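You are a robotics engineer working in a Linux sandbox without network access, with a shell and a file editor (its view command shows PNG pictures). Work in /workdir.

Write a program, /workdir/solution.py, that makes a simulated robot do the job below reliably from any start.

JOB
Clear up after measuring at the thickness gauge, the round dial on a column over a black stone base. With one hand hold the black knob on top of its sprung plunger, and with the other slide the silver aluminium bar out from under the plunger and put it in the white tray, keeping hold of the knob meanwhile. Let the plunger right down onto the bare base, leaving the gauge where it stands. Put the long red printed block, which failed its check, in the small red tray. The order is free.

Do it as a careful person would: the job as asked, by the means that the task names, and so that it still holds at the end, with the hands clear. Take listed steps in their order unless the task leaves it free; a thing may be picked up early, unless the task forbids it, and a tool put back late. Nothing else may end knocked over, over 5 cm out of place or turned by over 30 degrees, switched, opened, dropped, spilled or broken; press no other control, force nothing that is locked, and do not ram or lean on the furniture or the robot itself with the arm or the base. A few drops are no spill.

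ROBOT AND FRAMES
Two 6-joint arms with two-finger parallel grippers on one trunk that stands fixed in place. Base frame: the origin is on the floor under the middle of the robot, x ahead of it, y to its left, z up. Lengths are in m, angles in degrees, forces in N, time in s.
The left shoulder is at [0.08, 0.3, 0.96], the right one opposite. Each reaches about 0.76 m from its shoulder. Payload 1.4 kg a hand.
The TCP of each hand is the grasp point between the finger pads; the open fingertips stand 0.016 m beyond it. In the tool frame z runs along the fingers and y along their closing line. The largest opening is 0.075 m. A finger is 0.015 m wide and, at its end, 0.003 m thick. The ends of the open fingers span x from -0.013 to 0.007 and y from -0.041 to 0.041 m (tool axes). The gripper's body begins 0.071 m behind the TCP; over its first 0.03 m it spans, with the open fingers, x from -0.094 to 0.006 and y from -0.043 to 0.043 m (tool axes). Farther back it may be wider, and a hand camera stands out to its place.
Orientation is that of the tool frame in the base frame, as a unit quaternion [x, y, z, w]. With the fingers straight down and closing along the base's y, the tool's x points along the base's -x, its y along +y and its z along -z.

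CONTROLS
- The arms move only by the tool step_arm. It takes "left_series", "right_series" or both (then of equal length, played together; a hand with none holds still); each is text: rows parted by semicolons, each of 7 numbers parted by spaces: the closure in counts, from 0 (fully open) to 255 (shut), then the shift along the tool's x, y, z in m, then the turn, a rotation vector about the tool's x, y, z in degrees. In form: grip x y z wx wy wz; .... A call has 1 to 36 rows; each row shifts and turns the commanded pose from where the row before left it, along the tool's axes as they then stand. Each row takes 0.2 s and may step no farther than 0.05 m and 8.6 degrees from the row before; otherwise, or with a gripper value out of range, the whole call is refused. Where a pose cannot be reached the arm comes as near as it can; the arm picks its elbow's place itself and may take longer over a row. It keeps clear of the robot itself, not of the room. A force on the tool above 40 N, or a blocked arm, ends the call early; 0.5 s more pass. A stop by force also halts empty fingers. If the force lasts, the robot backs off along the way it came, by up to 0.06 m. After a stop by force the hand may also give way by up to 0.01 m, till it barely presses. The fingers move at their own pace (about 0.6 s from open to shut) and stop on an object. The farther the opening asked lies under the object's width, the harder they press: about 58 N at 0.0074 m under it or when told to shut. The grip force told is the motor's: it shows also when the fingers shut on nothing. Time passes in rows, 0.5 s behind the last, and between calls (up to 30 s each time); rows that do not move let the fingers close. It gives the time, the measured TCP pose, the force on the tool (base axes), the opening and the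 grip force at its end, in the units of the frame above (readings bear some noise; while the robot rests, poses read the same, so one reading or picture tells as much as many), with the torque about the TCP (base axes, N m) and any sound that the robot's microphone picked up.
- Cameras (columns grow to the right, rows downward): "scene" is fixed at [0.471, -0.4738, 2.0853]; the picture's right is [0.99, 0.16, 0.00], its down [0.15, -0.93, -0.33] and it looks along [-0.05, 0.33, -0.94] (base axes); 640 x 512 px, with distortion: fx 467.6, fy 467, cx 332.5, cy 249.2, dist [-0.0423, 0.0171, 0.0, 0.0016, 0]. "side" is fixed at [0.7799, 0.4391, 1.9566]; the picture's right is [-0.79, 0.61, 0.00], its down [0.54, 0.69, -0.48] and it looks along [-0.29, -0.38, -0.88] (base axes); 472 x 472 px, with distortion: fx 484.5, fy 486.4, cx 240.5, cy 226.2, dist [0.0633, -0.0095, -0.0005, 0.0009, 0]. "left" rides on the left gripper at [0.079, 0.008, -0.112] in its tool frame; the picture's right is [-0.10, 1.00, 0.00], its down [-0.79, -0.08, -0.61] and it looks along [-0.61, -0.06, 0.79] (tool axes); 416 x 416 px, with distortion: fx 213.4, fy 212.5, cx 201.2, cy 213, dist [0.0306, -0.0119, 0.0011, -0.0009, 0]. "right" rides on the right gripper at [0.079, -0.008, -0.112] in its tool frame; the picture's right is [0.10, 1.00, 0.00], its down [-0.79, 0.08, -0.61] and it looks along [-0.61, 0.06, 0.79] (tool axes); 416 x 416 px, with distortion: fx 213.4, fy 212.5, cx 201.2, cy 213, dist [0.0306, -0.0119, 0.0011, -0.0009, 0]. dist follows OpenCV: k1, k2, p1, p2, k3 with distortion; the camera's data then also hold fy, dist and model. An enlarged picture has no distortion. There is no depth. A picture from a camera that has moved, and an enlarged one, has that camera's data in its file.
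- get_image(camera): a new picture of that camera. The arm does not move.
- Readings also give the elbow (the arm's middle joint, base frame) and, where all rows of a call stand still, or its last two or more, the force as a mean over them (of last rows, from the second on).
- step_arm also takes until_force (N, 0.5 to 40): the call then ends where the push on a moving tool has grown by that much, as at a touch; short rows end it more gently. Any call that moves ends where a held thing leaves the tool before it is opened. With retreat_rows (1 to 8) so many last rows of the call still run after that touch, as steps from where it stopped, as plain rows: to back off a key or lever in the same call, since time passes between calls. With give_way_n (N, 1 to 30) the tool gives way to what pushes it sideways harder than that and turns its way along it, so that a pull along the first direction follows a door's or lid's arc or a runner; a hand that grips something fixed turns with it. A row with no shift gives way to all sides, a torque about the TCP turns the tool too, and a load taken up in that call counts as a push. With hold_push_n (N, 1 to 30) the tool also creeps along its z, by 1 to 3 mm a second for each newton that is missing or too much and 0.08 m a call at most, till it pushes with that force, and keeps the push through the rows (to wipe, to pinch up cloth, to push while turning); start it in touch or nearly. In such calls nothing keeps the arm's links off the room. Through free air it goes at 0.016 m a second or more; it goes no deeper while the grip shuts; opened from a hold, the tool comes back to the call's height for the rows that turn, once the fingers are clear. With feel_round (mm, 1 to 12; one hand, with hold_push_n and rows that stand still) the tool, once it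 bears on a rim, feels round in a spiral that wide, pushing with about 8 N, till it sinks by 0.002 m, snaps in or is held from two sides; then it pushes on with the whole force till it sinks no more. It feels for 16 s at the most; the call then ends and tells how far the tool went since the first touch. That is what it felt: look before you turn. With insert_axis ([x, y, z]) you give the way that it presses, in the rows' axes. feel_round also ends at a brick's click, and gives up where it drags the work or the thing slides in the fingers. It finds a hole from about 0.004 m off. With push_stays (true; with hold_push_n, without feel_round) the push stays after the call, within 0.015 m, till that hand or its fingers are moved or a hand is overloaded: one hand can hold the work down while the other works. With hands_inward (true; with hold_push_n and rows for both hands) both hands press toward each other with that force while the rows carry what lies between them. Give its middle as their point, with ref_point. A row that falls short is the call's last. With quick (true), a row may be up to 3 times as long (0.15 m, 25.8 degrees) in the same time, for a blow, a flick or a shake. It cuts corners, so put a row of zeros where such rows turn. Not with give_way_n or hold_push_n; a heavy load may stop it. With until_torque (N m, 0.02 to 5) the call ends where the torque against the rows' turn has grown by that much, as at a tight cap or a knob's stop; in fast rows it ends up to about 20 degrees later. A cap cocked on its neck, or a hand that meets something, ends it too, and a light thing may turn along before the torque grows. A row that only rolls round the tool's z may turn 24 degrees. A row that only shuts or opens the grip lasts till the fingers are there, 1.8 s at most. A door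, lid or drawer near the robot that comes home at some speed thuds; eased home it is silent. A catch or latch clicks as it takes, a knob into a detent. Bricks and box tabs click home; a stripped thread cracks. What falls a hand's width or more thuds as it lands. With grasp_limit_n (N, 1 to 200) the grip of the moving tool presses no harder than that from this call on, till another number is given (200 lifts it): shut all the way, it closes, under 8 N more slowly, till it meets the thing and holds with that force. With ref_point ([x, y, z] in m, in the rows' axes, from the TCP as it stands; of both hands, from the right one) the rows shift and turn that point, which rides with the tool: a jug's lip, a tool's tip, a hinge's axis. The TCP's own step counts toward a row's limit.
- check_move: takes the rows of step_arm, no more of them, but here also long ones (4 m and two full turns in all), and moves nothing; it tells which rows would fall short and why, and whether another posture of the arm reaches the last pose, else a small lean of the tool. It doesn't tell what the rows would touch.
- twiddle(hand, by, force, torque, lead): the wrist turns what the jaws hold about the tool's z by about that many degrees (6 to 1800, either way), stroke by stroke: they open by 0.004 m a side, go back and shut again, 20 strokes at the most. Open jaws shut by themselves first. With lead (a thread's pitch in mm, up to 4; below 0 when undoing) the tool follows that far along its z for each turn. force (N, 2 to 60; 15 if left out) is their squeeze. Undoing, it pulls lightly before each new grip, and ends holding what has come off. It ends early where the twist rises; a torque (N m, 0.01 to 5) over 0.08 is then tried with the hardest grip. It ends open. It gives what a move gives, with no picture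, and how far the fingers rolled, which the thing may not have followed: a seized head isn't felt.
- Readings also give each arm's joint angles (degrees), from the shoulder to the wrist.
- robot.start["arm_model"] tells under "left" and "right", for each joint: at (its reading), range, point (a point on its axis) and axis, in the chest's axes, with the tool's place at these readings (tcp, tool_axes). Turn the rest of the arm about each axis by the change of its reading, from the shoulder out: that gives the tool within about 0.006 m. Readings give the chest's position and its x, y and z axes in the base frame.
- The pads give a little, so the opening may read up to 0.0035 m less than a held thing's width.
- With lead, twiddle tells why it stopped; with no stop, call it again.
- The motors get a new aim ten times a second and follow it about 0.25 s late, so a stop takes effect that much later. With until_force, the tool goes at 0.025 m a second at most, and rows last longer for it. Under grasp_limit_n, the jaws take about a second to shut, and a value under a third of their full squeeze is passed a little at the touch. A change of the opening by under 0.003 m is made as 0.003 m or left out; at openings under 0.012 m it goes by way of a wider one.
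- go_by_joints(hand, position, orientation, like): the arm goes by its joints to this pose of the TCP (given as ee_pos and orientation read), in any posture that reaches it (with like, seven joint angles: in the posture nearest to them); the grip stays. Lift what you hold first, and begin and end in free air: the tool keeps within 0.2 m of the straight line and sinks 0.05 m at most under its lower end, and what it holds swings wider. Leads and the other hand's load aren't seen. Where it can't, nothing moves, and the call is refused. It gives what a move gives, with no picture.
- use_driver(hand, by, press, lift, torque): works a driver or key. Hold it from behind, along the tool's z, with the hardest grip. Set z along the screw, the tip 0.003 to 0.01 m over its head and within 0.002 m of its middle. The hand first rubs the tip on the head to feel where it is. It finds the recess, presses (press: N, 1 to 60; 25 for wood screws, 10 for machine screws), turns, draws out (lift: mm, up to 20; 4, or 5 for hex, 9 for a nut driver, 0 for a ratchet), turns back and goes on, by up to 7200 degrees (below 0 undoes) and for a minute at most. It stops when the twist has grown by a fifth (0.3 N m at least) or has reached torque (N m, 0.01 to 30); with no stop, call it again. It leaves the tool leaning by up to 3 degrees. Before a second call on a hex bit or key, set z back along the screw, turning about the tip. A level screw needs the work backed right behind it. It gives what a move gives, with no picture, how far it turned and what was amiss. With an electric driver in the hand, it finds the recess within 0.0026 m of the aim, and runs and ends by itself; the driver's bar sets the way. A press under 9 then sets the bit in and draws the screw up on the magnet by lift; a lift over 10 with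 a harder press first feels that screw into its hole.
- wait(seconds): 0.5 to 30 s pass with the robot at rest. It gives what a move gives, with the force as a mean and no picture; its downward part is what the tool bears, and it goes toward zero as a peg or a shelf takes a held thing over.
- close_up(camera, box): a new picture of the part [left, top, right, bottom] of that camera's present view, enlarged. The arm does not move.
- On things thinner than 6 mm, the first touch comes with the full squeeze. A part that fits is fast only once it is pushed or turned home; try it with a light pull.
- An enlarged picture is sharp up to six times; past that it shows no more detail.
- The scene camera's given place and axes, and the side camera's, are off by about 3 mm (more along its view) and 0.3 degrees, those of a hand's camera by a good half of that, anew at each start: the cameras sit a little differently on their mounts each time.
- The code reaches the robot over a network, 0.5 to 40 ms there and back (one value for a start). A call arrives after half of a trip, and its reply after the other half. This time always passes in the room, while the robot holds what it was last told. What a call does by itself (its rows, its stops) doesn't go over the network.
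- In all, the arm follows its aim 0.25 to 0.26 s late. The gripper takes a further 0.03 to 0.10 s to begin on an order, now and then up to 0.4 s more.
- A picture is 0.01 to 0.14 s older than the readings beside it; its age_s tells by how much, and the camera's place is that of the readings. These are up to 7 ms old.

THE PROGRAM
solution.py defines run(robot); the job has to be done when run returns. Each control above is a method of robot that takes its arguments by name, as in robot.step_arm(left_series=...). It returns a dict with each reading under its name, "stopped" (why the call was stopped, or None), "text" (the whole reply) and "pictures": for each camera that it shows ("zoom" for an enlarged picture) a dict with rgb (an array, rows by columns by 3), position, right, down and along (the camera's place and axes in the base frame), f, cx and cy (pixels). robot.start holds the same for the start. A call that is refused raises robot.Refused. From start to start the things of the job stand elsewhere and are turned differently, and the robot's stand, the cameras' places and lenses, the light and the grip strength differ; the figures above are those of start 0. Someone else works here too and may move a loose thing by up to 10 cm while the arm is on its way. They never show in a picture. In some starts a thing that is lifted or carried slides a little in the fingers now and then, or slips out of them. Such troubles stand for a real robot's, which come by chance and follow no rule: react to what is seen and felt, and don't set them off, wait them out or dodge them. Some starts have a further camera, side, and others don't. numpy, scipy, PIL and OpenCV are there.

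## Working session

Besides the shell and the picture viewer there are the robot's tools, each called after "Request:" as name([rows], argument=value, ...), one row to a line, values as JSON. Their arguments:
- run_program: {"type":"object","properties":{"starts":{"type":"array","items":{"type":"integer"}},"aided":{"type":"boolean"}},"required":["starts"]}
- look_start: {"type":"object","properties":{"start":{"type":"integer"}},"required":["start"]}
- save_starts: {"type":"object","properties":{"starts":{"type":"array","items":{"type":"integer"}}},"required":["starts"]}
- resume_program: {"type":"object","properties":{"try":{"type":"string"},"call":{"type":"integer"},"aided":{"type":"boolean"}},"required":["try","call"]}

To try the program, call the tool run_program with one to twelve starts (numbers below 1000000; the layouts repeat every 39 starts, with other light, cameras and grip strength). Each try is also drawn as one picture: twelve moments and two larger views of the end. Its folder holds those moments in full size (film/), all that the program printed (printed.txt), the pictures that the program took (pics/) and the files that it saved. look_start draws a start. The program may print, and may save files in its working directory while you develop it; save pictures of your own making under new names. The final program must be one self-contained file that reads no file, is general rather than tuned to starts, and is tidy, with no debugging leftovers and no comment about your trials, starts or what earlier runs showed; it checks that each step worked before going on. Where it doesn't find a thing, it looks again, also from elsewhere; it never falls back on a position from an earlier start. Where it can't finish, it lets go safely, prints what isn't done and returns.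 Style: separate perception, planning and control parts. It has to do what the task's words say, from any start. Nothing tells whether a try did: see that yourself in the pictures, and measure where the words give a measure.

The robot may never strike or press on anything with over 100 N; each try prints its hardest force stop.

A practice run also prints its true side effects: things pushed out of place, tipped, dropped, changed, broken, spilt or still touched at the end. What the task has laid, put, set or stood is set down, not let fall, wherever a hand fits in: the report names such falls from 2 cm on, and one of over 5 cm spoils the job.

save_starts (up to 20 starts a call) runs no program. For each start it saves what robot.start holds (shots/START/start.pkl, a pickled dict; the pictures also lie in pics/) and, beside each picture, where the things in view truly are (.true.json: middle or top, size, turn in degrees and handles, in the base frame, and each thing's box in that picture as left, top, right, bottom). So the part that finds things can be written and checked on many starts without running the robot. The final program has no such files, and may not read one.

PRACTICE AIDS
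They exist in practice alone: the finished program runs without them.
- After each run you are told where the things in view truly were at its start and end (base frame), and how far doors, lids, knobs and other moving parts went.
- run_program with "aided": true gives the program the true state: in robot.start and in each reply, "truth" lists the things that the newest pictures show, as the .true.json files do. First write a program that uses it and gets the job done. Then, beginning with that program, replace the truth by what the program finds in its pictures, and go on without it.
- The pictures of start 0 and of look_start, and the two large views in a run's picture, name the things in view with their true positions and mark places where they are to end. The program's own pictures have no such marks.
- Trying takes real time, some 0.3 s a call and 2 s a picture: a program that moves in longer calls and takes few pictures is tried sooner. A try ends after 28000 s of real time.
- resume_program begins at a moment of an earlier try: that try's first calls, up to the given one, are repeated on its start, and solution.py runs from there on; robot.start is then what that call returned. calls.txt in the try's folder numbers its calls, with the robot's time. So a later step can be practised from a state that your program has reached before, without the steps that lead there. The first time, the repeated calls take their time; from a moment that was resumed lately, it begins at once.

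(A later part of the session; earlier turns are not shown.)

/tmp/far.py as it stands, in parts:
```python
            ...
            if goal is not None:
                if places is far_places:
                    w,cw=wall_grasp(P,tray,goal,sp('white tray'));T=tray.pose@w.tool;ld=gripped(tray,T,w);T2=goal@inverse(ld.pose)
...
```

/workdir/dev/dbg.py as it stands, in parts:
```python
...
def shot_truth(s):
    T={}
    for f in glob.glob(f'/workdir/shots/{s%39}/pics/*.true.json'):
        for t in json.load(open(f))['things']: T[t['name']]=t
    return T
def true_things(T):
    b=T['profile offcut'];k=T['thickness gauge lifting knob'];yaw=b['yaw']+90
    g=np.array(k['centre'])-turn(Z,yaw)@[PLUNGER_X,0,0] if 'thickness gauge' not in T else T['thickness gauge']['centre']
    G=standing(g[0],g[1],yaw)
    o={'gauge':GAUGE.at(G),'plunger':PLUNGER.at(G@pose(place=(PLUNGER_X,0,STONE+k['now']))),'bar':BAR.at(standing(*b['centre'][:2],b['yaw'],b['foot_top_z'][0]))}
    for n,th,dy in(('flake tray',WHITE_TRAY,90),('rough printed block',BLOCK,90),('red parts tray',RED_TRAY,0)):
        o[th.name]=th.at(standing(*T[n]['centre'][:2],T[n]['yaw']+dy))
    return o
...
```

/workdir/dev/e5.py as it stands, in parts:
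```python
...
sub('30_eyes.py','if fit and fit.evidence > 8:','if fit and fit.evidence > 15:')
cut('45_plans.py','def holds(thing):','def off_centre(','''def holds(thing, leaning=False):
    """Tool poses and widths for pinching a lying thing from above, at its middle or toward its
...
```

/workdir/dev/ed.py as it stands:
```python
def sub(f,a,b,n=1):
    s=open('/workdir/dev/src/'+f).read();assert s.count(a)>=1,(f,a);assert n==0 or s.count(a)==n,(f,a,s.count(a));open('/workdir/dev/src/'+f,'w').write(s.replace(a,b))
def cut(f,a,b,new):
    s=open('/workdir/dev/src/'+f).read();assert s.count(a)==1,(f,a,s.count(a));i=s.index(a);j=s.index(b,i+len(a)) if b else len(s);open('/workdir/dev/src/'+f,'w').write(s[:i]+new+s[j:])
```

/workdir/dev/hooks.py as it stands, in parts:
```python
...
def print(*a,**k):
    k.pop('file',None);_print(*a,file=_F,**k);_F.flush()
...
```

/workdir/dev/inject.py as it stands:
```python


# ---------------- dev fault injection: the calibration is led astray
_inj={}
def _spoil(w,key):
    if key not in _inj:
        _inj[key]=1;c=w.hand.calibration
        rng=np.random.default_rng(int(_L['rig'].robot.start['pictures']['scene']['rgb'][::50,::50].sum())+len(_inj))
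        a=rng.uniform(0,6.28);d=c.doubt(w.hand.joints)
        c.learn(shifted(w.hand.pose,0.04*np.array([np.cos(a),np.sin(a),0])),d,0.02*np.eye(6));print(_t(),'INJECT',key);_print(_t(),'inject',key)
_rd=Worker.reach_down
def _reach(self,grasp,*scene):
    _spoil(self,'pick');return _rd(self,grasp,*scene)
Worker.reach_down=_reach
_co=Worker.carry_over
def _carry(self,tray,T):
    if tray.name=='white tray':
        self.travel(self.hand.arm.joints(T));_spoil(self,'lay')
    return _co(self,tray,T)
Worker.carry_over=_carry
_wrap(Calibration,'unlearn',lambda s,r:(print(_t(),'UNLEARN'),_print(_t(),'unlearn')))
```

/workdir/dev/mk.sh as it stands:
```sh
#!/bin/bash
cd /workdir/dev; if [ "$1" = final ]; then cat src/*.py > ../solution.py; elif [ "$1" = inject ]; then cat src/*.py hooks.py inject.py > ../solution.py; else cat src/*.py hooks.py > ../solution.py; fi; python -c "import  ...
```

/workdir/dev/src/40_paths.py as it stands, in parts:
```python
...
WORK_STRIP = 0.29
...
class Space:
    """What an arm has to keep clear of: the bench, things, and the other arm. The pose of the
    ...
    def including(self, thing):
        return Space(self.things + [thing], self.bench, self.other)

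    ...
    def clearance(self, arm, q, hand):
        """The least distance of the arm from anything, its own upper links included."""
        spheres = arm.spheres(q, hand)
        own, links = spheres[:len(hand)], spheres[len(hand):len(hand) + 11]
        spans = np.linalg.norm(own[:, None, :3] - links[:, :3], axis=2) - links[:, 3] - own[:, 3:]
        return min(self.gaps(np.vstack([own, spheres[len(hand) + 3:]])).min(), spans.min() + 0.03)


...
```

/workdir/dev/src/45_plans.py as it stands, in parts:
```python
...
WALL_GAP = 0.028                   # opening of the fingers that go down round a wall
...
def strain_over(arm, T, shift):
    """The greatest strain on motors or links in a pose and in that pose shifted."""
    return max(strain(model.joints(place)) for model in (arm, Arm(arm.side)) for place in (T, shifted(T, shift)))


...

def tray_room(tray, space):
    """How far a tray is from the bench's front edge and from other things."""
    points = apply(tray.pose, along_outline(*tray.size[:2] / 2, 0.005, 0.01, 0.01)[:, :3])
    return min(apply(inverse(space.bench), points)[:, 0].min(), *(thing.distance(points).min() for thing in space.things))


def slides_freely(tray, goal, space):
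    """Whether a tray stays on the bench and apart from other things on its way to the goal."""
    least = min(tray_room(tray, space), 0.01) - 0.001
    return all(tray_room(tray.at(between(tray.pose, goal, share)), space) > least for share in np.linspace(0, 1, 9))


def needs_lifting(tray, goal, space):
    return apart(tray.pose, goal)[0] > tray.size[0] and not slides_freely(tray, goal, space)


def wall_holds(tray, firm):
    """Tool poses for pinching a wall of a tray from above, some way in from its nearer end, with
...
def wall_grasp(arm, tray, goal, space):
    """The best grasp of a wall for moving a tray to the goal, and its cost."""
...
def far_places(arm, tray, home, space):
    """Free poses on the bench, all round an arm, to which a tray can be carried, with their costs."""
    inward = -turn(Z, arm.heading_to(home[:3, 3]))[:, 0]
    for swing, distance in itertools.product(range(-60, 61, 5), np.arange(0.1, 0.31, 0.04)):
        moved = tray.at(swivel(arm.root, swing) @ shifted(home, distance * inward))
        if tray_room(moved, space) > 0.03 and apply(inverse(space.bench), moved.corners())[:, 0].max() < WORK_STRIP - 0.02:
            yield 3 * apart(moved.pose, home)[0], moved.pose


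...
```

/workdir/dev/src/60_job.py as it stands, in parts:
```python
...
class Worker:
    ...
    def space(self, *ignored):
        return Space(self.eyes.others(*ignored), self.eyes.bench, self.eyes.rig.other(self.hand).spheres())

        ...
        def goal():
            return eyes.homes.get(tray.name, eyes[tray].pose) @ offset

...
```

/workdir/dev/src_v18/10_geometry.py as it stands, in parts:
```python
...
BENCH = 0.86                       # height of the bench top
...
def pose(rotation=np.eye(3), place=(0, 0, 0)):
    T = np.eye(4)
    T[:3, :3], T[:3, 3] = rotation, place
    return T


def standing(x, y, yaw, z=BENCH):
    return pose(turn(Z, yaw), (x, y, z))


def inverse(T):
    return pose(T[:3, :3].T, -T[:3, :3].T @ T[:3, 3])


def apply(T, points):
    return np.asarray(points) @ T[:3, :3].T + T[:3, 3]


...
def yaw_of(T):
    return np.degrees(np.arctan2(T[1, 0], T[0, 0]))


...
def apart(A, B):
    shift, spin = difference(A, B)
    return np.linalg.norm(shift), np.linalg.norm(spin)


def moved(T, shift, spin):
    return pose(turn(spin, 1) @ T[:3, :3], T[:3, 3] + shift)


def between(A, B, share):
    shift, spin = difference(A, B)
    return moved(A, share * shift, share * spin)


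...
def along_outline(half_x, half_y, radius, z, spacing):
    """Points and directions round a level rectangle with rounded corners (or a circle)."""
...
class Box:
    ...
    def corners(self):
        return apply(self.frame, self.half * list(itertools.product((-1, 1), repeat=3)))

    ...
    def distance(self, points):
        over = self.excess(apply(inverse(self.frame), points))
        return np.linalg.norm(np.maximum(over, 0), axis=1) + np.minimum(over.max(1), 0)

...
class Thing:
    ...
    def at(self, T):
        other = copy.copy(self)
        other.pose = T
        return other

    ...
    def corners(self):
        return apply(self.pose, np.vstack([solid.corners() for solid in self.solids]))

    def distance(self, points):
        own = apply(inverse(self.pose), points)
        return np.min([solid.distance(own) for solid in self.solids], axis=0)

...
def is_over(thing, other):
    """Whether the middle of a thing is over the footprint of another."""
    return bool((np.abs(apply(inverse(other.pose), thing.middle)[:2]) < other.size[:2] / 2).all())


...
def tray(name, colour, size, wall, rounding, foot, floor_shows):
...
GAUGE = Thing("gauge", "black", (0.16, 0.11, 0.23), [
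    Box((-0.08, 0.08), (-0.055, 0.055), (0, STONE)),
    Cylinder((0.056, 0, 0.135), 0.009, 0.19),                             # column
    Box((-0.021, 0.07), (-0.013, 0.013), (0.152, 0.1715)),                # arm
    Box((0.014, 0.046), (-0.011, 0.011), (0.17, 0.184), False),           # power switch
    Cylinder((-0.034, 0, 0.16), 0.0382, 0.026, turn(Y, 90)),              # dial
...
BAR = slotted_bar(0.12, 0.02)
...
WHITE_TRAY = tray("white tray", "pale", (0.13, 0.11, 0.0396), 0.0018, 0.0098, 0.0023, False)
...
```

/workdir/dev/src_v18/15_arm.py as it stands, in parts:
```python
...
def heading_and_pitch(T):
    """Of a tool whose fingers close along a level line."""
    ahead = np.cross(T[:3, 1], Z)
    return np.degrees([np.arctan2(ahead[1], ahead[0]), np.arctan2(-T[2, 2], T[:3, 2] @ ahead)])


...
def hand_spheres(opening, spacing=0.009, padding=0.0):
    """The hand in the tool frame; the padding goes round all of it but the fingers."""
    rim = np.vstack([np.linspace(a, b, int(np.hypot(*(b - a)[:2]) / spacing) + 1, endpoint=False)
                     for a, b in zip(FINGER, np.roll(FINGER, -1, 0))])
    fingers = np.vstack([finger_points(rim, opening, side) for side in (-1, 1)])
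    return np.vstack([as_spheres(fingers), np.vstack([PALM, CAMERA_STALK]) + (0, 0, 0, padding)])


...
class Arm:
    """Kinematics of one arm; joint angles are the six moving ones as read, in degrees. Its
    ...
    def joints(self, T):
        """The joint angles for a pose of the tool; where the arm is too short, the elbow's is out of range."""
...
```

```bash
cd /workdir/dev; export OMP_NUM_THREADS=1; cat > /tmp/e.py <<'E'
from ed import *
sub('45_plans.py','''    least = min(tray_room(tray, space), 0.01) - 0.001
''','''    space = Space([thing for thing in space.things if not is_over(thing, tray)], space.bench)
    least = min(tray_room(tray, space), 0.01) - 0.001
''')
sub('45_plans.py','''    return apart(tray.pose, goal)[0] > tray.size[0] and not''','''    """Whether a tray has far to go, and something is in its way."""
    return apart(tray.pose, goal)[0] > 0.17 and not''')
E
PYTHONPATH=.:$PYTHONPATH python /tmp/e.py; ./mk.sh
```

```text
2721 ../solution.py
```

Request:
run_program(starts=[498,537], aided=true)

```text
start 498: the program ran to its end; ended at 205 s after 179 calls; force stops 0; side effects: gauge was pushed out of place; flake tray was pushed out of place; picture: runs/027_start498/film.png
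truly, at the start (base frame, m): thickness gauge lifting knob middle [0.585, -0.26, 1.087], slid to 0.0195 (shut 0.0, open 0.04); profile offcut middle [0.596, -0.257, 0.91], turned -135.0 degrees; flake tray middle [0.779, -0.093, 0.88], turned 83.0 degrees; rough printed block middle [0.528, -0.522, 0.872], turned 133.0 degrees; red parts tray middle [0.31, -0.625, 0.873], turned 171.0 degrees; thickness gauge middle [0.608, -0.283, 0.975], turned -135.0 degrees; thickness gauge zero button middle [0.573, -0.248, 1.003], slid to -0.0 (shut 0.0, open 0.003); thickness gauge power switch middle [0.629, -0.304, 1.037], turned to -12.0 degrees (shut -12.0, open 12.0); printed knob middle [0.658, -0.544, 0.871], turned -135.0 degrees; assembly bench fittings drawer middle [0.761, -0.294, 0.745], slid to 0.0 (shut 0.0, open 0.33); ribbon roll middle [0.622, -0.622, 0.881], turned -135.0 degrees; assembly bench prints drawer middle [0.372, -0.683, 0.745], slid to 0.0 (shut 0.0, open 0.33); printed bracket middle [0.792, -0.41, 0.877], turned -135.0 degrees; layer-shifted test cube middle [0.749, -0.525, 0.87], turned -126.0 degrees; ribbon roll middle [0.559, -0.686, 0.881], turned -135.0 degrees; unfinished test cube middle [0.728, -0.573, 0.867], turned -117.0 degrees
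truly, at the end (base frame, m): thickness gauge lifting knob middle [0.371, -0.523, 1.087], slid to 0.0195 (shut 0.0, open 0.04); profile offcut middle [0.373, -0.542, 0.91], turned -108.0 degrees; flake tray middle [0.557, -0.448, 0.88], turned 61.0 degrees; rough printed block middle [0.313, -0.624, 0.876], turned 80.0 degrees; red parts tray middle [0.313, -0.625, 0.873], turned 170.0 degrees; thickness gauge zero button middle [0.355, -0.52, 1.003], slid to -0.0 (shut 0.0, open 0.003); thickness gauge power switch middle [0.433, -0.534, 1.037], turned to -12.0 degrees (shut -12.0, open 12.0); thickness gauge middle [0.403, -0.529, 0.975], turned -100.0 degrees; printed knob middle [0.658, -0.544, 0.871], turned -135.0 degrees; ribbon roll middle [0.622, -0.622, 0.881], turned -135.0 degrees
truly, parts that move: thickness gauge lifting knob slides from 0 (shut) to 40 (open) mm: 19.5 at the start, 19.5 to 19.5 on the way, 19.5 at the end; thickness gauge zero button slides from 0 (shut) to 3 (open) mm: -0 at the start, -0 to -0 on the way, -0 at the end; thickness gauge power switch turns from -12 (shut) to 12 (open) degrees: -12 at the start, -12 to -12 on the way, -12 at the end; assembly bench fittings drawer slides from 0 (shut) to 330 (open) mm: 0 at the start, 0 to 0 on the way, 0 at the end; assembly bench prints drawer slides from 0 (shut) to 330 (open) mm: 0 at the start, 0 to 0 on the way, 0 at the end; tag printer power switch turns from -12 (shut) to 12 (open) degrees: -12 at the start, -12 to -12 on the way, -12 at the end; second printed roller bearing slides from 0 (shut) to 6 (open) mm: 0 at the start, 0 to 0 on the way, 0 at the end; first printed roller bearing slides from 0 (shut) to 6 (open) mm: 0 at the start, 0 to 0 on the way, 0 at the end
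 179.4 the white tray has not come along
 184.2 the knob is out of reach
 190.4 the knob is out of reach
 193.5 the knob is out of reach
 193.5 the knob is out of reach
 193.5 the knob is out of reach
 193.5 the knob is out of reach
 193.5 the knob is out of reach
 193.5 the knob is out of reach
 193.5 the knob is out of reach
NOT DONE putting the bar in the white tray the knob is out of reach
 193.5 the white tray is out of reach
 193.5 the white tray is out of reach
 193.5 the white tray is out of reach
NOT DONE putting the white tray back the white tray is out of reach

start 537: the program ran to its end; ended at 327 s after 233 calls; force stops 0; side effects: flake tray was pushed out of place; gauge was pushed out of place; picture: runs/027_start537/film.png
truly, at the start (base frame, m): thickness gauge lifting knob middle [0.585, -0.26, 1.087], slid to 0.0195 (shut 0.0, open 0.04); profile offcut middle [0.596, -0.257, 0.91], turned -135.0 degrees; flake tray middle [0.779, -0.093, 0.88], turned 83.0 degrees; rough printed block middle [0.528, -0.522, 0.872], turned 133.0 degrees; red parts tray middle [0.31, -0.625, 0.873], turned 171.0 degrees; thickness gauge middle [0.608, -0.283, 0.975], turned -135.0 degrees; thickness gauge zero button middle [0.573, -0.248, 1.003], slid to -0.0 (shut 0.0, open 0.003); thickness gauge power switch middle [0.629, -0.304, 1.037], turned to -12.0 degrees (shut -12.0, open 12.0); printed knob middle [0.658, -0.544, 0.871], turned -135.0 degrees; assembly bench fittings drawer middle [0.761, -0.294, 0.745], slid to 0.0 (shut 0.0, open 0.33); ribbon roll middle [0.622, -0.622, 0.881], turned -135.0 degrees; assembly bench prints drawer middle [0.372, -0.683, 0.745], slid to 0.0 (shut 0.0, open 0.33); printed bracket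 middle [0.792, -0.41, 0.877], turned -135.0 degrees; ribbon roll middle [0.559, -0.686, 0.881], turned -135.0 degrees; layer-shifted test cube middle [0.749, -0.525, 0.87], turned -126.0 degrees; unfinished test cube middle [0.728, -0.573, 0.867], turned -117.0 degrees
truly, at the end (base frame, m): thickness gauge lifting knob middle [0.377, -0.516, 1.087], slid to 0.0195 (shut 0.0, open 0.04); profile offcut middle [0.38, -0.538, 0.91], turned -110.0 degrees; flake tray middle [0.561, -0.446, 0.88], turned 60.0 degrees; rough printed block middle [0.303, -0.62, 0.876], turned 78.0 degrees; red parts tray middle [0.304, -0.623, 0.873], turned 169.0 degrees; thickness gauge zero button middle [0.361, -0.512, 1.003], slid to -0.0 (shut 0.0, open 0.003); thickness gauge power switch middle [0.437, -0.531, 1.037], turned to -12.0 degrees (shut -12.0, open 12.0); thickness gauge middle [0.409, -0.524, 0.975], turned -104.0 degrees; printed knob middle [0.658, -0.544, 0.871], turned -135.0 degrees; ribbon roll middle [0.622, -0.622, 0.881], turned -135.0 degrees
truly, parts that move: thickness gauge lifting knob slides from 0 (shut) to 40 (open) mm: 19.5 at the start, 19.5 to 19.5 on the way, 19.5 at the end; thickness gauge zero button slides from 0 (shut) to 3 (open) mm: -0 at the start, -0 to -0 on the way, -0 at the end; thickness gauge power switch turns from -12 (shut) to 12 (open) degrees: -12 at the start, -12 to -12 on the way, -12 at the end; assembly bench fittings drawer slides from 0 (shut) to 330 (open) mm: 0 at the start, 0 to 0 on the way, 0 at the end; assembly bench prints drawer slides from 0 (shut) to 330 (open) mm: 0 at the start, 0 to 0 on the way, 0 at the end; tag printer power switch turns from -12 (shut) to 12 (open) degrees: -12 at the start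, -12 to -12 on the way, -12 at the end; second printed roller bearing slides from 0 (shut) to 6 (open) mm: 0 at the start, 0 to 0 on the way, 0 at the end; first printed roller bearing slides from 0 (shut) to 6 (open) mm: 0 at the start, 0 to 0 on the way, 0 at the end
  24.0 the block is not where it was
 302.7 the white tray has not come along
 307.6 the knob is out of reach
 313.6 the knob is out of reach
 316.3 the knob is out of reach
 316.3 the knob is out of reach
 316.3 the knob is out of reach
 316.3 the knob is out of reach
 316.3 the knob is out of reach
 316.3 the knob is out of reach
 316.3 the knob is out of reach
NOT DONE putting the bar in the white tray the knob is out of reach
 316.3 the white tray is out of reach
 316.3 the white tray is out of reach
 316.3 the white tray is out of reach
NOT DONE putting the white tray back the white tray is out of reach
```

```bash
cd /workdir/dev; export OMP_NUM_THREADS=1; grep -nE "move_tray|lift_tray|take r white|creep r [0-9]{2}|SETBACK" ../runs/027_start498/log.txt | cut -c1-140 | head; cat > /tmp/q.py <<'E'
from dbg import *
o=true_things(shot_truth(30));g=o['gauge'];bench=g.pose@pose(place=-GAUGE.size[0]/2*X);o.pop('block');tray=o.pop('white tray')
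S=Space(list(o.values()),bench);goal=standing(0.557,-0.448,yaw_of(tray.pose)-22)
for sh in np.linspace(0,1,9):
    t=tray.at(between(tray.pose,goal,sh));p=apply(t.pose,along_outline(*t.size[:2]/2,0.005,0.01,0.01)[:,:3])
    print('%.2f edge %.3f things %.3f'%(sh,apply(inverse(bench),p)[:,0].min(),min(x.distance(p).min() for x in S.things)))
print(slides_freely(tray,goal,S),needs_lifting(tray,goal,S))
E
PYTHONPATH=.:$PYTHONPATH python /tmp/q.py
```

```text
79:  55.5 move_tray r white tray
97: 103.4 take r white tray
100: 174.9    creep r 72 len 415 off [1.2 1.  0.9 1.2 0.5 1.9 1.4 2.5 1.8 0.9 1.2 0.5 0.9 0.5 1.2 1.4 1.8 3.1 5.1 5.8 4.2 1.2 1.1 1.4 1.1 2.
107: 179.4 SETBACK the white tray has not come along
121: 184.2 SETBACK the knob is out of reach
130: 190.4 SETBACK the knob is out of reach
139: 193.5 SETBACK the knob is out of reach
148: 193.5 SETBACK the knob is out of reach
157: 193.5 SETBACK the knob is out of reach
166: 193.5 SETBACK the knob is out of reach
0.00 edge -0.016 things 0.108
0.12 edge -0.004 things 0.062
0.25 edge 0.008 things 0.019
0.38 edge 0.020 things -0.010
0.50 edge 0.033 things -0.010
0.62 edge 0.045 things -0.010
0.75 edge 0.058 things -0.010
0.88 edge 0.071 things -0.010
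1.00 edge 0.085 things 0.039
True False
```

```bash
cd /workdir/dev; export OMP_NUM_THREADS=1; cat > /tmp/e.py <<'E'
from ed import *
cut('45_plans.py','def tray_room(','def needs_lifting(','''def tray_gaps(tray, space):
    """How far a tray is from the bench's front edge, and from each other thing."""
    points = apply(tray.pose, along_outline(*tray.size[:2] / 2, 0.005, 0.01, 0.01)[:, :3])
    return np.min([apply(inverse(space.bench), points)[:, 0], *(thing.distance(points) for thing in space.things)], axis=1)


def slides_freely(tray, goal, space):
    """Whether a tray stays on the bench and apart from other things on its way to the goal."""
    space = Space([thing for thing in space.things if not is_over(thing, tray)], space.bench)
    least = np.minimum(tray_gaps(tray, space), 0.01) - 0.001
    return all((tray_gaps(tray.at(between(tray.pose, goal, share)), space) > least).all() for share in np.linspace(0, 1, 9))


''')
sub('45_plans.py','''        if tray_room(moved, space) > 0.03 and apply(inverse(space.bench), moved.corners())[:, 0].max() < WORK_STRIP - 0.02:
''','''        depth = apply(inverse(space.bench), moved.corners())[:, 0].max()
        if tray_gaps(moved, space).min() > 0.03 and depth < WORK_STRIP - 0.02:
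''')
E
PYTHONPATH=.:$PYTHONPATH python /tmp/e.py; ./mk.sh; PYTHONPATH=.:$PYTHONPATH python /tmp/q.py | tail -1; sed -i 's/^                if places is far_places:/                if 0:/' /tmp/far.py;  PYTHONPATH=.:$PYTHONPATH python /tmp/far.py 4 7 30
```

```text
2722 ../solution.py
False True
4 knob 0.1 [-2. 15.] extr 11.3 place inf linkgap None
    near_places 120 37 5.9 (array([ 0.585, -0.071]), array([0.085, 0.249, 0.   ])) 38s
7 knob 0.1 [-9. 15.] extr 13.1 place inf linkgap None
    near_places 128 44 5.9 (array([ 0.55 , -0.127]), array([0.1  , 0.243, 0.   ])) 49s
30 knob 5.8 [-47. -21.] extr 1.6 place inf linkgap None
    near_places 24 0 inf None 2s
    far_places 11 11 3.3 (array([ 0.506, -0.498]), array([ 0.16 , -0.224,  0.   ])) 22s
```

Request:
run_program(starts=[498,537], aided=true)

```text
start 498: the program ran to its end; ended at 259 s after 176 calls; force stops 0; side effects: flake tray was pushed out of place; picture: runs/028_start498/film.png
truly, at the start (base frame, m): thickness gauge lifting knob middle [0.585, -0.26, 1.087], slid to 0.0195 (shut 0.0, open 0.04); profile offcut middle [0.596, -0.257, 0.91], turned -135.0 degrees; flake tray middle [0.779, -0.093, 0.88], turned 83.0 degrees; rough printed block middle [0.528, -0.522, 0.872], turned 133.0 degrees; red parts tray middle [0.31, -0.625, 0.873], turned 171.0 degrees; thickness gauge middle [0.608, -0.283, 0.975], turned -135.0 degrees; thickness gauge zero button middle [0.573, -0.248, 1.003], slid to -0.0 (shut 0.0, open 0.003); thickness gauge power switch middle [0.629, -0.304, 1.037], turned to -12.0 degrees (shut -12.0, open 12.0); printed knob middle [0.658, -0.544, 0.871], turned -135.0 degrees; assembly bench fittings drawer middle [0.761, -0.294, 0.745],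 slid to 0.0 (shut 0.0, open 0.33); ribbon roll middle [0.622, -0.622, 0.881], turned -135.0 degrees; assembly bench prints drawer middle [0.372, -0.683, 0.745], slid to 0.0 (shut 0.0, open 0.33); printed bracket middle [0.792, -0.41, 0.877], turned -135.0 degrees; layer-shifted test cube middle [0.749, -0.525, 0.87], turned -126.0 degrees; ribbon roll middle [0.559, -0.686, 0.881], turned -135.0 degrees; unfinished test cube middle [0.728, -0.573, 0.867], turned -117.0 degrees
truly, at the end (base frame, m): thickness gauge lifting knob middle [0.584, -0.259, 1.067], slid to -0.0 (shut 0.0, open 0.04); profile offcut middle [0.514, -0.503, 0.874], turned 166.0 degrees; flake tray middle [0.51, -0.501, 0.88], turned 43.0 degrees; rough printed block middle [0.31, -0.627, 0.876], turned 79.0 degrees; red parts tray middle [0.312, -0.625, 0.873], turned 170.0 degrees; thickness gauge zero button middle [0.572, -0.247, 1.003], slid to -0.0 (shut 0.0, open 0.003); thickness gauge power switch middle [0.629, -0.303, 1.037], turned to -12.0 degrees (shut -12.0, open 12.0); thickness gauge middle [0.608, -0.282, 0.975], turned -135.0 degrees; printed knob middle [0.658, -0.544, 0.871], turned -135.0 degrees
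truly, parts that move: thickness gauge lifting knob slides from 0 (shut) to 40 (open) mm: 19.5 at the start, -0 to 28.7 on the way, -0 at the end; thickness gauge zero button slides from 0 (shut) to 3 (open) mm: -0 at the start, -0 to -0 on the way, -0 at the end; thickness gauge power switch turns from -12 (shut) to 12 (open) degrees: -12 at the start, -12 to -12 on the way, -12 at the end; assembly bench fittings drawer slides from 0 (shut) to 330 (open) mm: 0 at the start, 0 to 0 on the way, 0 at the end; assembly bench prints drawer slides from 0 (shut) to 330 (open) mm: 0 at the start, 0 to 0 on the way, 0 at the end; tag printer power switch turns from -12 (shut) to 12 (open) degrees: -12 at the start, -12 to -12 on the way, -12 at the end; second printed roller bearing slides from 0 (shut) to 6 (open) mm: 0 at the start, 0 to 0 on the way, 0 at the end; first printed roller bearing slides from 0 (shut) to 6 (open) mm: 0 at the start, 0 to 0 on the way, 0 at the end
 252.3 the white tray is out of reach
 252.3 the white tray is out of reach
 252.3 the white tray is out of reach
NOT DONE putting the white tray back the white tray is out of reach

start 537: the program ran to its end; ended at 249 s after 167 calls; force stops 0; side effects: flake tray was pushed out of place; picture: runs/028_start537/film.png
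truly, at the start (base frame, m): thickness gauge lifting knob middle [0.585, -0.26, 1.087], slid to 0.0195 (shut 0.0, open 0.04); profile offcut middle [0.596, -0.257, 0.91], turned -135.0 degrees; flake tray middle [0.779, -0.093, 0.88], turned 83.0 degrees; rough printed block middle [0.528, -0.522, 0.872], turned 133.0 degrees; red parts tray middle [0.31, -0.625, 0.873], turned 171.0 degrees; thickness gauge middle [0.608, -0.283, 0.975], turned -135.0 degrees; thickness gauge zero button middle [0.573, -0.248, 1.003], slid to -0.0 (shut 0.0, open 0.003); thickness gauge power switch middle [0.629, -0.304, 1.037], turned to -12.0 degrees (shut -12.0, open 12.0); printed knob middle [0.658, -0.544, 0.871], turned -135.0 degrees; assembly bench fittings drawer middle [0.761, -0.294, 0.745], slid to 0.0 (shut 0.0, open 0.33); ribbon roll middle [0.622, -0.622, 0.881], turned -135.0 degrees; assembly bench prints drawer middle [0.372, -0.683, 0.745], slid to 0.0 (shut 0.0, open 0.33); printed bracket middle [0.792, -0.41, 0.877], turned -135.0 degrees; ribbon roll middle [0.559, -0.686, 0.881], turned -135.0 degrees; layer-shifted test cube middle [0.749, -0.525, 0.87], turned -126.0 degrees; unfinished test cube middle [0.728, -0.573, 0.867], turned -117.0 degrees
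truly, at the end (base frame, m): thickness gauge lifting knob middle [0.585, -0.259, 1.067], slid to -0.0 (shut 0.0, open 0.04); profile offcut middle [0.509, -0.504, 0.874], turned 168.0 degrees; flake tray middle [0.506, -0.502, 0.88], turned 43.0 degrees; rough printed block middle [0.315, -0.626, 0.876], turned 77.0 degrees; red parts tray middle [0.317, -0.625, 0.873], turned 168.0 degrees; thickness gauge zero button middle [0.573, -0.248, 1.003], slid to -0.0 (shut 0.0, open 0.003); thickness gauge power switch middle [0.629, -0.303, 1.037], turned to -12.0 degrees (shut -12.0, open 12.0); thickness gauge middle [0.608, -0.283, 0.975], turned -135.0 degrees; printed knob middle [0.658, -0.544, 0.871], turned -135.0 degrees; ribbon roll middle [0.622, -0.622, 0.881], turned -135.0 degrees
truly, parts that move: thickness gauge lifting knob slides from 0 (shut) to 40 (open) mm: 19.5 at the start, -0 to 28.8 on the way, -0 at the end; thickness gauge zero button slides from 0 (shut) to 3 (open) mm: -0 at the start, -0 to -0 on the way, -0 at the end; thickness gauge power switch turns from -12 (shut) to 12 (open) degrees: -12 at the start, -12 to -12 on the way, -12 at the end; assembly bench fittings drawer slides from 0 (shut) to 330 (open) mm: 0 at the start, 0 to 0 on the way, 0 at the end; assembly bench prints drawer slides from 0 (shut) to 330 (open) mm: 0 at the start, 0 to 0 on the way, 0 at the end; tag printer power switch turns from -12 (shut) to 12 (open) degrees: -12 at the start, -12 to -12 on the way, -12 at the end; second printed roller bearing slides from 0 (shut) to 6 (open) mm: 0 at the start, 0 to 0 on the way, 0 at the end; first printed roller bearing slides from 0 (shut) to 6 (open) mm: 0 at the start, 0 to 0 on the way, 0 at the end
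 242.6 the white tray is out of reach
 242.6 the white tray is out of reach
 242.6 the white tray is out of reach
NOT DONE putting the white tray back the white tray is out of reach
```

```bash
cd /workdir/dev; export OMP_NUM_THREADS=1; sed -n '/move_tray/,/hold_knob/p' ../runs/028_start498/log.txt | cut -c1-170; tail -22 ../runs/028_start498/log.txt | cut -c1-150; cat > /tmp/q.py <<'E'
from dbg import *
P=Arm('right')
o=true_things(shot_truth(30));g=o['gauge'];bench=g.pose@pose(place=-GAUGE.size[0]/2*X);o.pop('block');home=o.pop('white tray').pose
tray=WHITE_TRAY.at(standing(0.51,-0.501,133));o['bar']=BAR.at(standing(0.514,-0.503,166,BENCH+0.004))
for S in (Space(list(o.values()),bench),Space([t for n,t in o.items() if n!='bar'],bench)):
    print(wall_grasp(P,tray,home,S)[1]);hand=hand_spheres(WALL_GAP,0.003,0.003)
    for cost,tool in wall_holds(tray,True):
        c=strain_over(P,home@tool,0.03*Z)
        if c<np.inf: print('  ',heading_and_pitch(home@tool).round(),'%.1f'%c,P.joints(home@tool).round(),'%.1f'%strain_over(P,tray.pose@tool,0.03*Z),[round(1e3*x,1) for x in(S.including(tray).clearance(P,P.joints(tray.pose@tool),hand),S.clearance(P,P.joints(home@tool),hand))])
E
PYTHONPATH=.:$PYTHONPATH python /tmp/q.py
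```

```text
  49.5 move_tray r white tray
  81.0    open r [] 75.0 0.0
  83.1 view r white tray
  96.3   look#23 r white tray 1 [0.76] [272] corr [-0.8  0.5  1.9] [-1.1  0.   0.1] own [ 0.  -0.2  0.2]
  96.3 reach_down r white tray
  98.8    open r ['28.0'] 27.9 0.0
 100.6   look#24 r white tray 1 [0.7] [291] corr [-0.2  1.3 -0. ] [0.2 0.1 0.1] own [-0.  -0.1  0. ]
 100.6 align r white tray
 101.9    creep r 1 len 8 off [2.5] F [0.8, 0.9, 0.1]
 105.7    settle r 4 [-0.2 -2.   1.6] -> [-1.3  0.3 -0.9] 0.6
 105.7   look#25 r white tray 1 [0.79] [280] corr [ 0.2 -0.1 -0.4] [-0.3  0.   0. ] own [-0.1 -0.1 -0.1]
 105.7 descend r 
 106.9    creep r 1 len 6 off [0.6] F [9.1, 3.1, 0.5]
 108.8    settle r 1 [-0.5  0.1 -3.4] -> [ 0.7  0.7 -1.5] 0.5
 108.8    creep r 2 len 3 off [0.7 0.8] F [-7.6, -2.8, -0.9]
 109.8    creep r 1 len 7 off [0.6] F [-10.8, -4.4, -1.9]
 110.7    creep r 1 len 7 off [0.8] F [0.6, -0.3, -0.1]
 110.7 take r white tray
 113.8    grip r (20,) 2.1 24.0
 113.8 lift_tray_to r 
 129.6    settle r 3 [-4.2  1.7 -4.5] -> [-3.   1.1 -3.3] 1.6
 129.6    creep r 6 len 17 off [2.1 1.8 5.1 4.4 4.3 3.7] F [-0.7, -0.6, -0.3]
 130.8    open r ['20.0'] 20.1 0.0
 130.8 rise_from r white tray
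 132.7    creep r 2 len 12 off [5.6 2.6] F [0.6, -1.3, -4.1]
 132.7 depart r 
 134.2   look#26 r white tray 1 [0.8] [280] corr [ 1.9 -1.   1. ] [ 0.5 -0.6 -0.1] own [-0.1  0.3  0. ]
 134.2 park r 
 139.6 hold_knob l 
 246.6    settle l 3 [-0.  -0.4 -6.3] -> [ 0.7 -1.  -6.2] 3.1
 246.6    creep l 9 len 34 off [1.3 1.  0.9 1.6 0.7 0.6 0.5 0.8 1.3] F [13.0, -14.6, 3.0]
 246.6 leave_knob l 
 248.8   !! None ["left hand out of reach, approached as far as the arm can: row 1 (row 1: the arm can't take that pose from this posture; short by 0.
 248.8    open l [] 75.0 0.0
 248.8 depart l 
 252.3   look#46 l gauge,plunger 2 [0.57 0.69] [305  87] corr [ 1.8 -0.8 -1.1] [0.2 0.1 0.2] own [ 0.  -0.4  0.4 -0.2]
 252.3 stand_down l 
 252.3 stand_down r 
 252.3 SETBACK the white tray is out of reach
 252.3 recover l 
 252.3 recover r 
 252.3 SETBACK the white tray is out of reach
 252.3 recover l 
 252.3 recover r 
 252.3 SETBACK the white tray is out of reach
 252.3 recover l 
 252.3 recover r 
Not done: putting the white tray back, because the white tray is out of reach.
 252.3 park l 
 257.6 park r 
real 944 s, cpu 70
3.41839715902611
   [-7. 27.] 0.4 [ 18.  65.  43.  11. 112.  12.] 0.1 [np.float64(4.0), np.float64(26.3)]
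3.41839715902611
   [-7. 27.] 0.4 [ 18.  65.  43.  11. 112.  12.] 0.1 [np.float64(4.0), np.float64(26.3)]
```

```bash
cd /workdir/dev; ls; wc -l src/*; cat mk.sh; ls /workdir /workdir/runs | tail -60
```

```text
a3.py
a4.py
base.py
cal1.py
cal2.py
cal3.py
cal4.py
d1.py
d2.py
dbg.py
e1.py
e2.py
e20.py
e21.py
e3.py
e4.py
e5.py
e6.py
e7.py
e8.py
ed.py
em.py
f1.py
f2.py
f3.py
f4.py
final_v17.py
final_v18.py
fl.py
fl2.py
fv.py
g1.py
gb.py
herr.pkl
hooks.py
hp.py
ih.py
ih2.py
inject.py
inject_drop.py
inject_moved.py
kin0.py
lay.py
mk.sh
mont.py
o1
o2
p1.py
p2.py
p3.py
q1.py
q10.py
q11.py
q12.py
q13.py
q14.py
q15.py
q16.py
q2.py
q3.py
q4.py
q5.py
q6.py
q7.py
q8.py
q9.py
r1.py
r2.py
src
src_v10
src_v11
src_v12
src_v13
src_v14
src_v15
src_v16
src_v17
src_v18
t1.py
tri.py
v1.py
v2.py
v3.py
v4.py
v5.py
v6.py
v7.py
x1.py
x2.py
zm.py
   381 src/10_geometry.py
   144 src/15_arm.py
   242 src/20_picture.py
   135 src/25_search.py
   307 src/30_eyes.py
   178 src/40_paths.py
   398 src/45_plans.py
   179 src/50_control.py
   646 src/60_job.py
  2610 total
#!/bin/bash
cd /workdir/dev; if [ "$1" = final ]; then cat src/*.py > ../solution.py; elif [ "$1" = inject ]; then cat src/*.py hooks.py inject.py > ../solution.py; else cat src/*.py hooks.py > ../solution.py; fi; python -c "import ast;ast.parse(open('/workdir/solution.py').read())"; wc -l ../solution.py
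018_start406
018_start407
018_start420
018_start422
018_start426
018_start427
018_start428
019_start394
019_start397
019_start400
019_start433
019_start436
019_start461
020_start780
020_start781
020_start782
020_start783
020_start784
020_start785
020_start786
020_start787
020_start788
020_start789
020_start790
020_start791
021_start792
021_start793
021_start794
021_start795
021_start796
021_start797
021_start798
021_start799
021_start800
021_start801
021_start802
021_start803
022_start804
022_start805
022_start806
022_start807
022_start808
023_start794
023_start808
024_start469
024_start470
024_start473
024_start477
024_start482
024_start496
025_start508
025_start512
025_start521
025_start535
026_start498
026_start537
027_start498
027_start537
028_start498
028_start537
```

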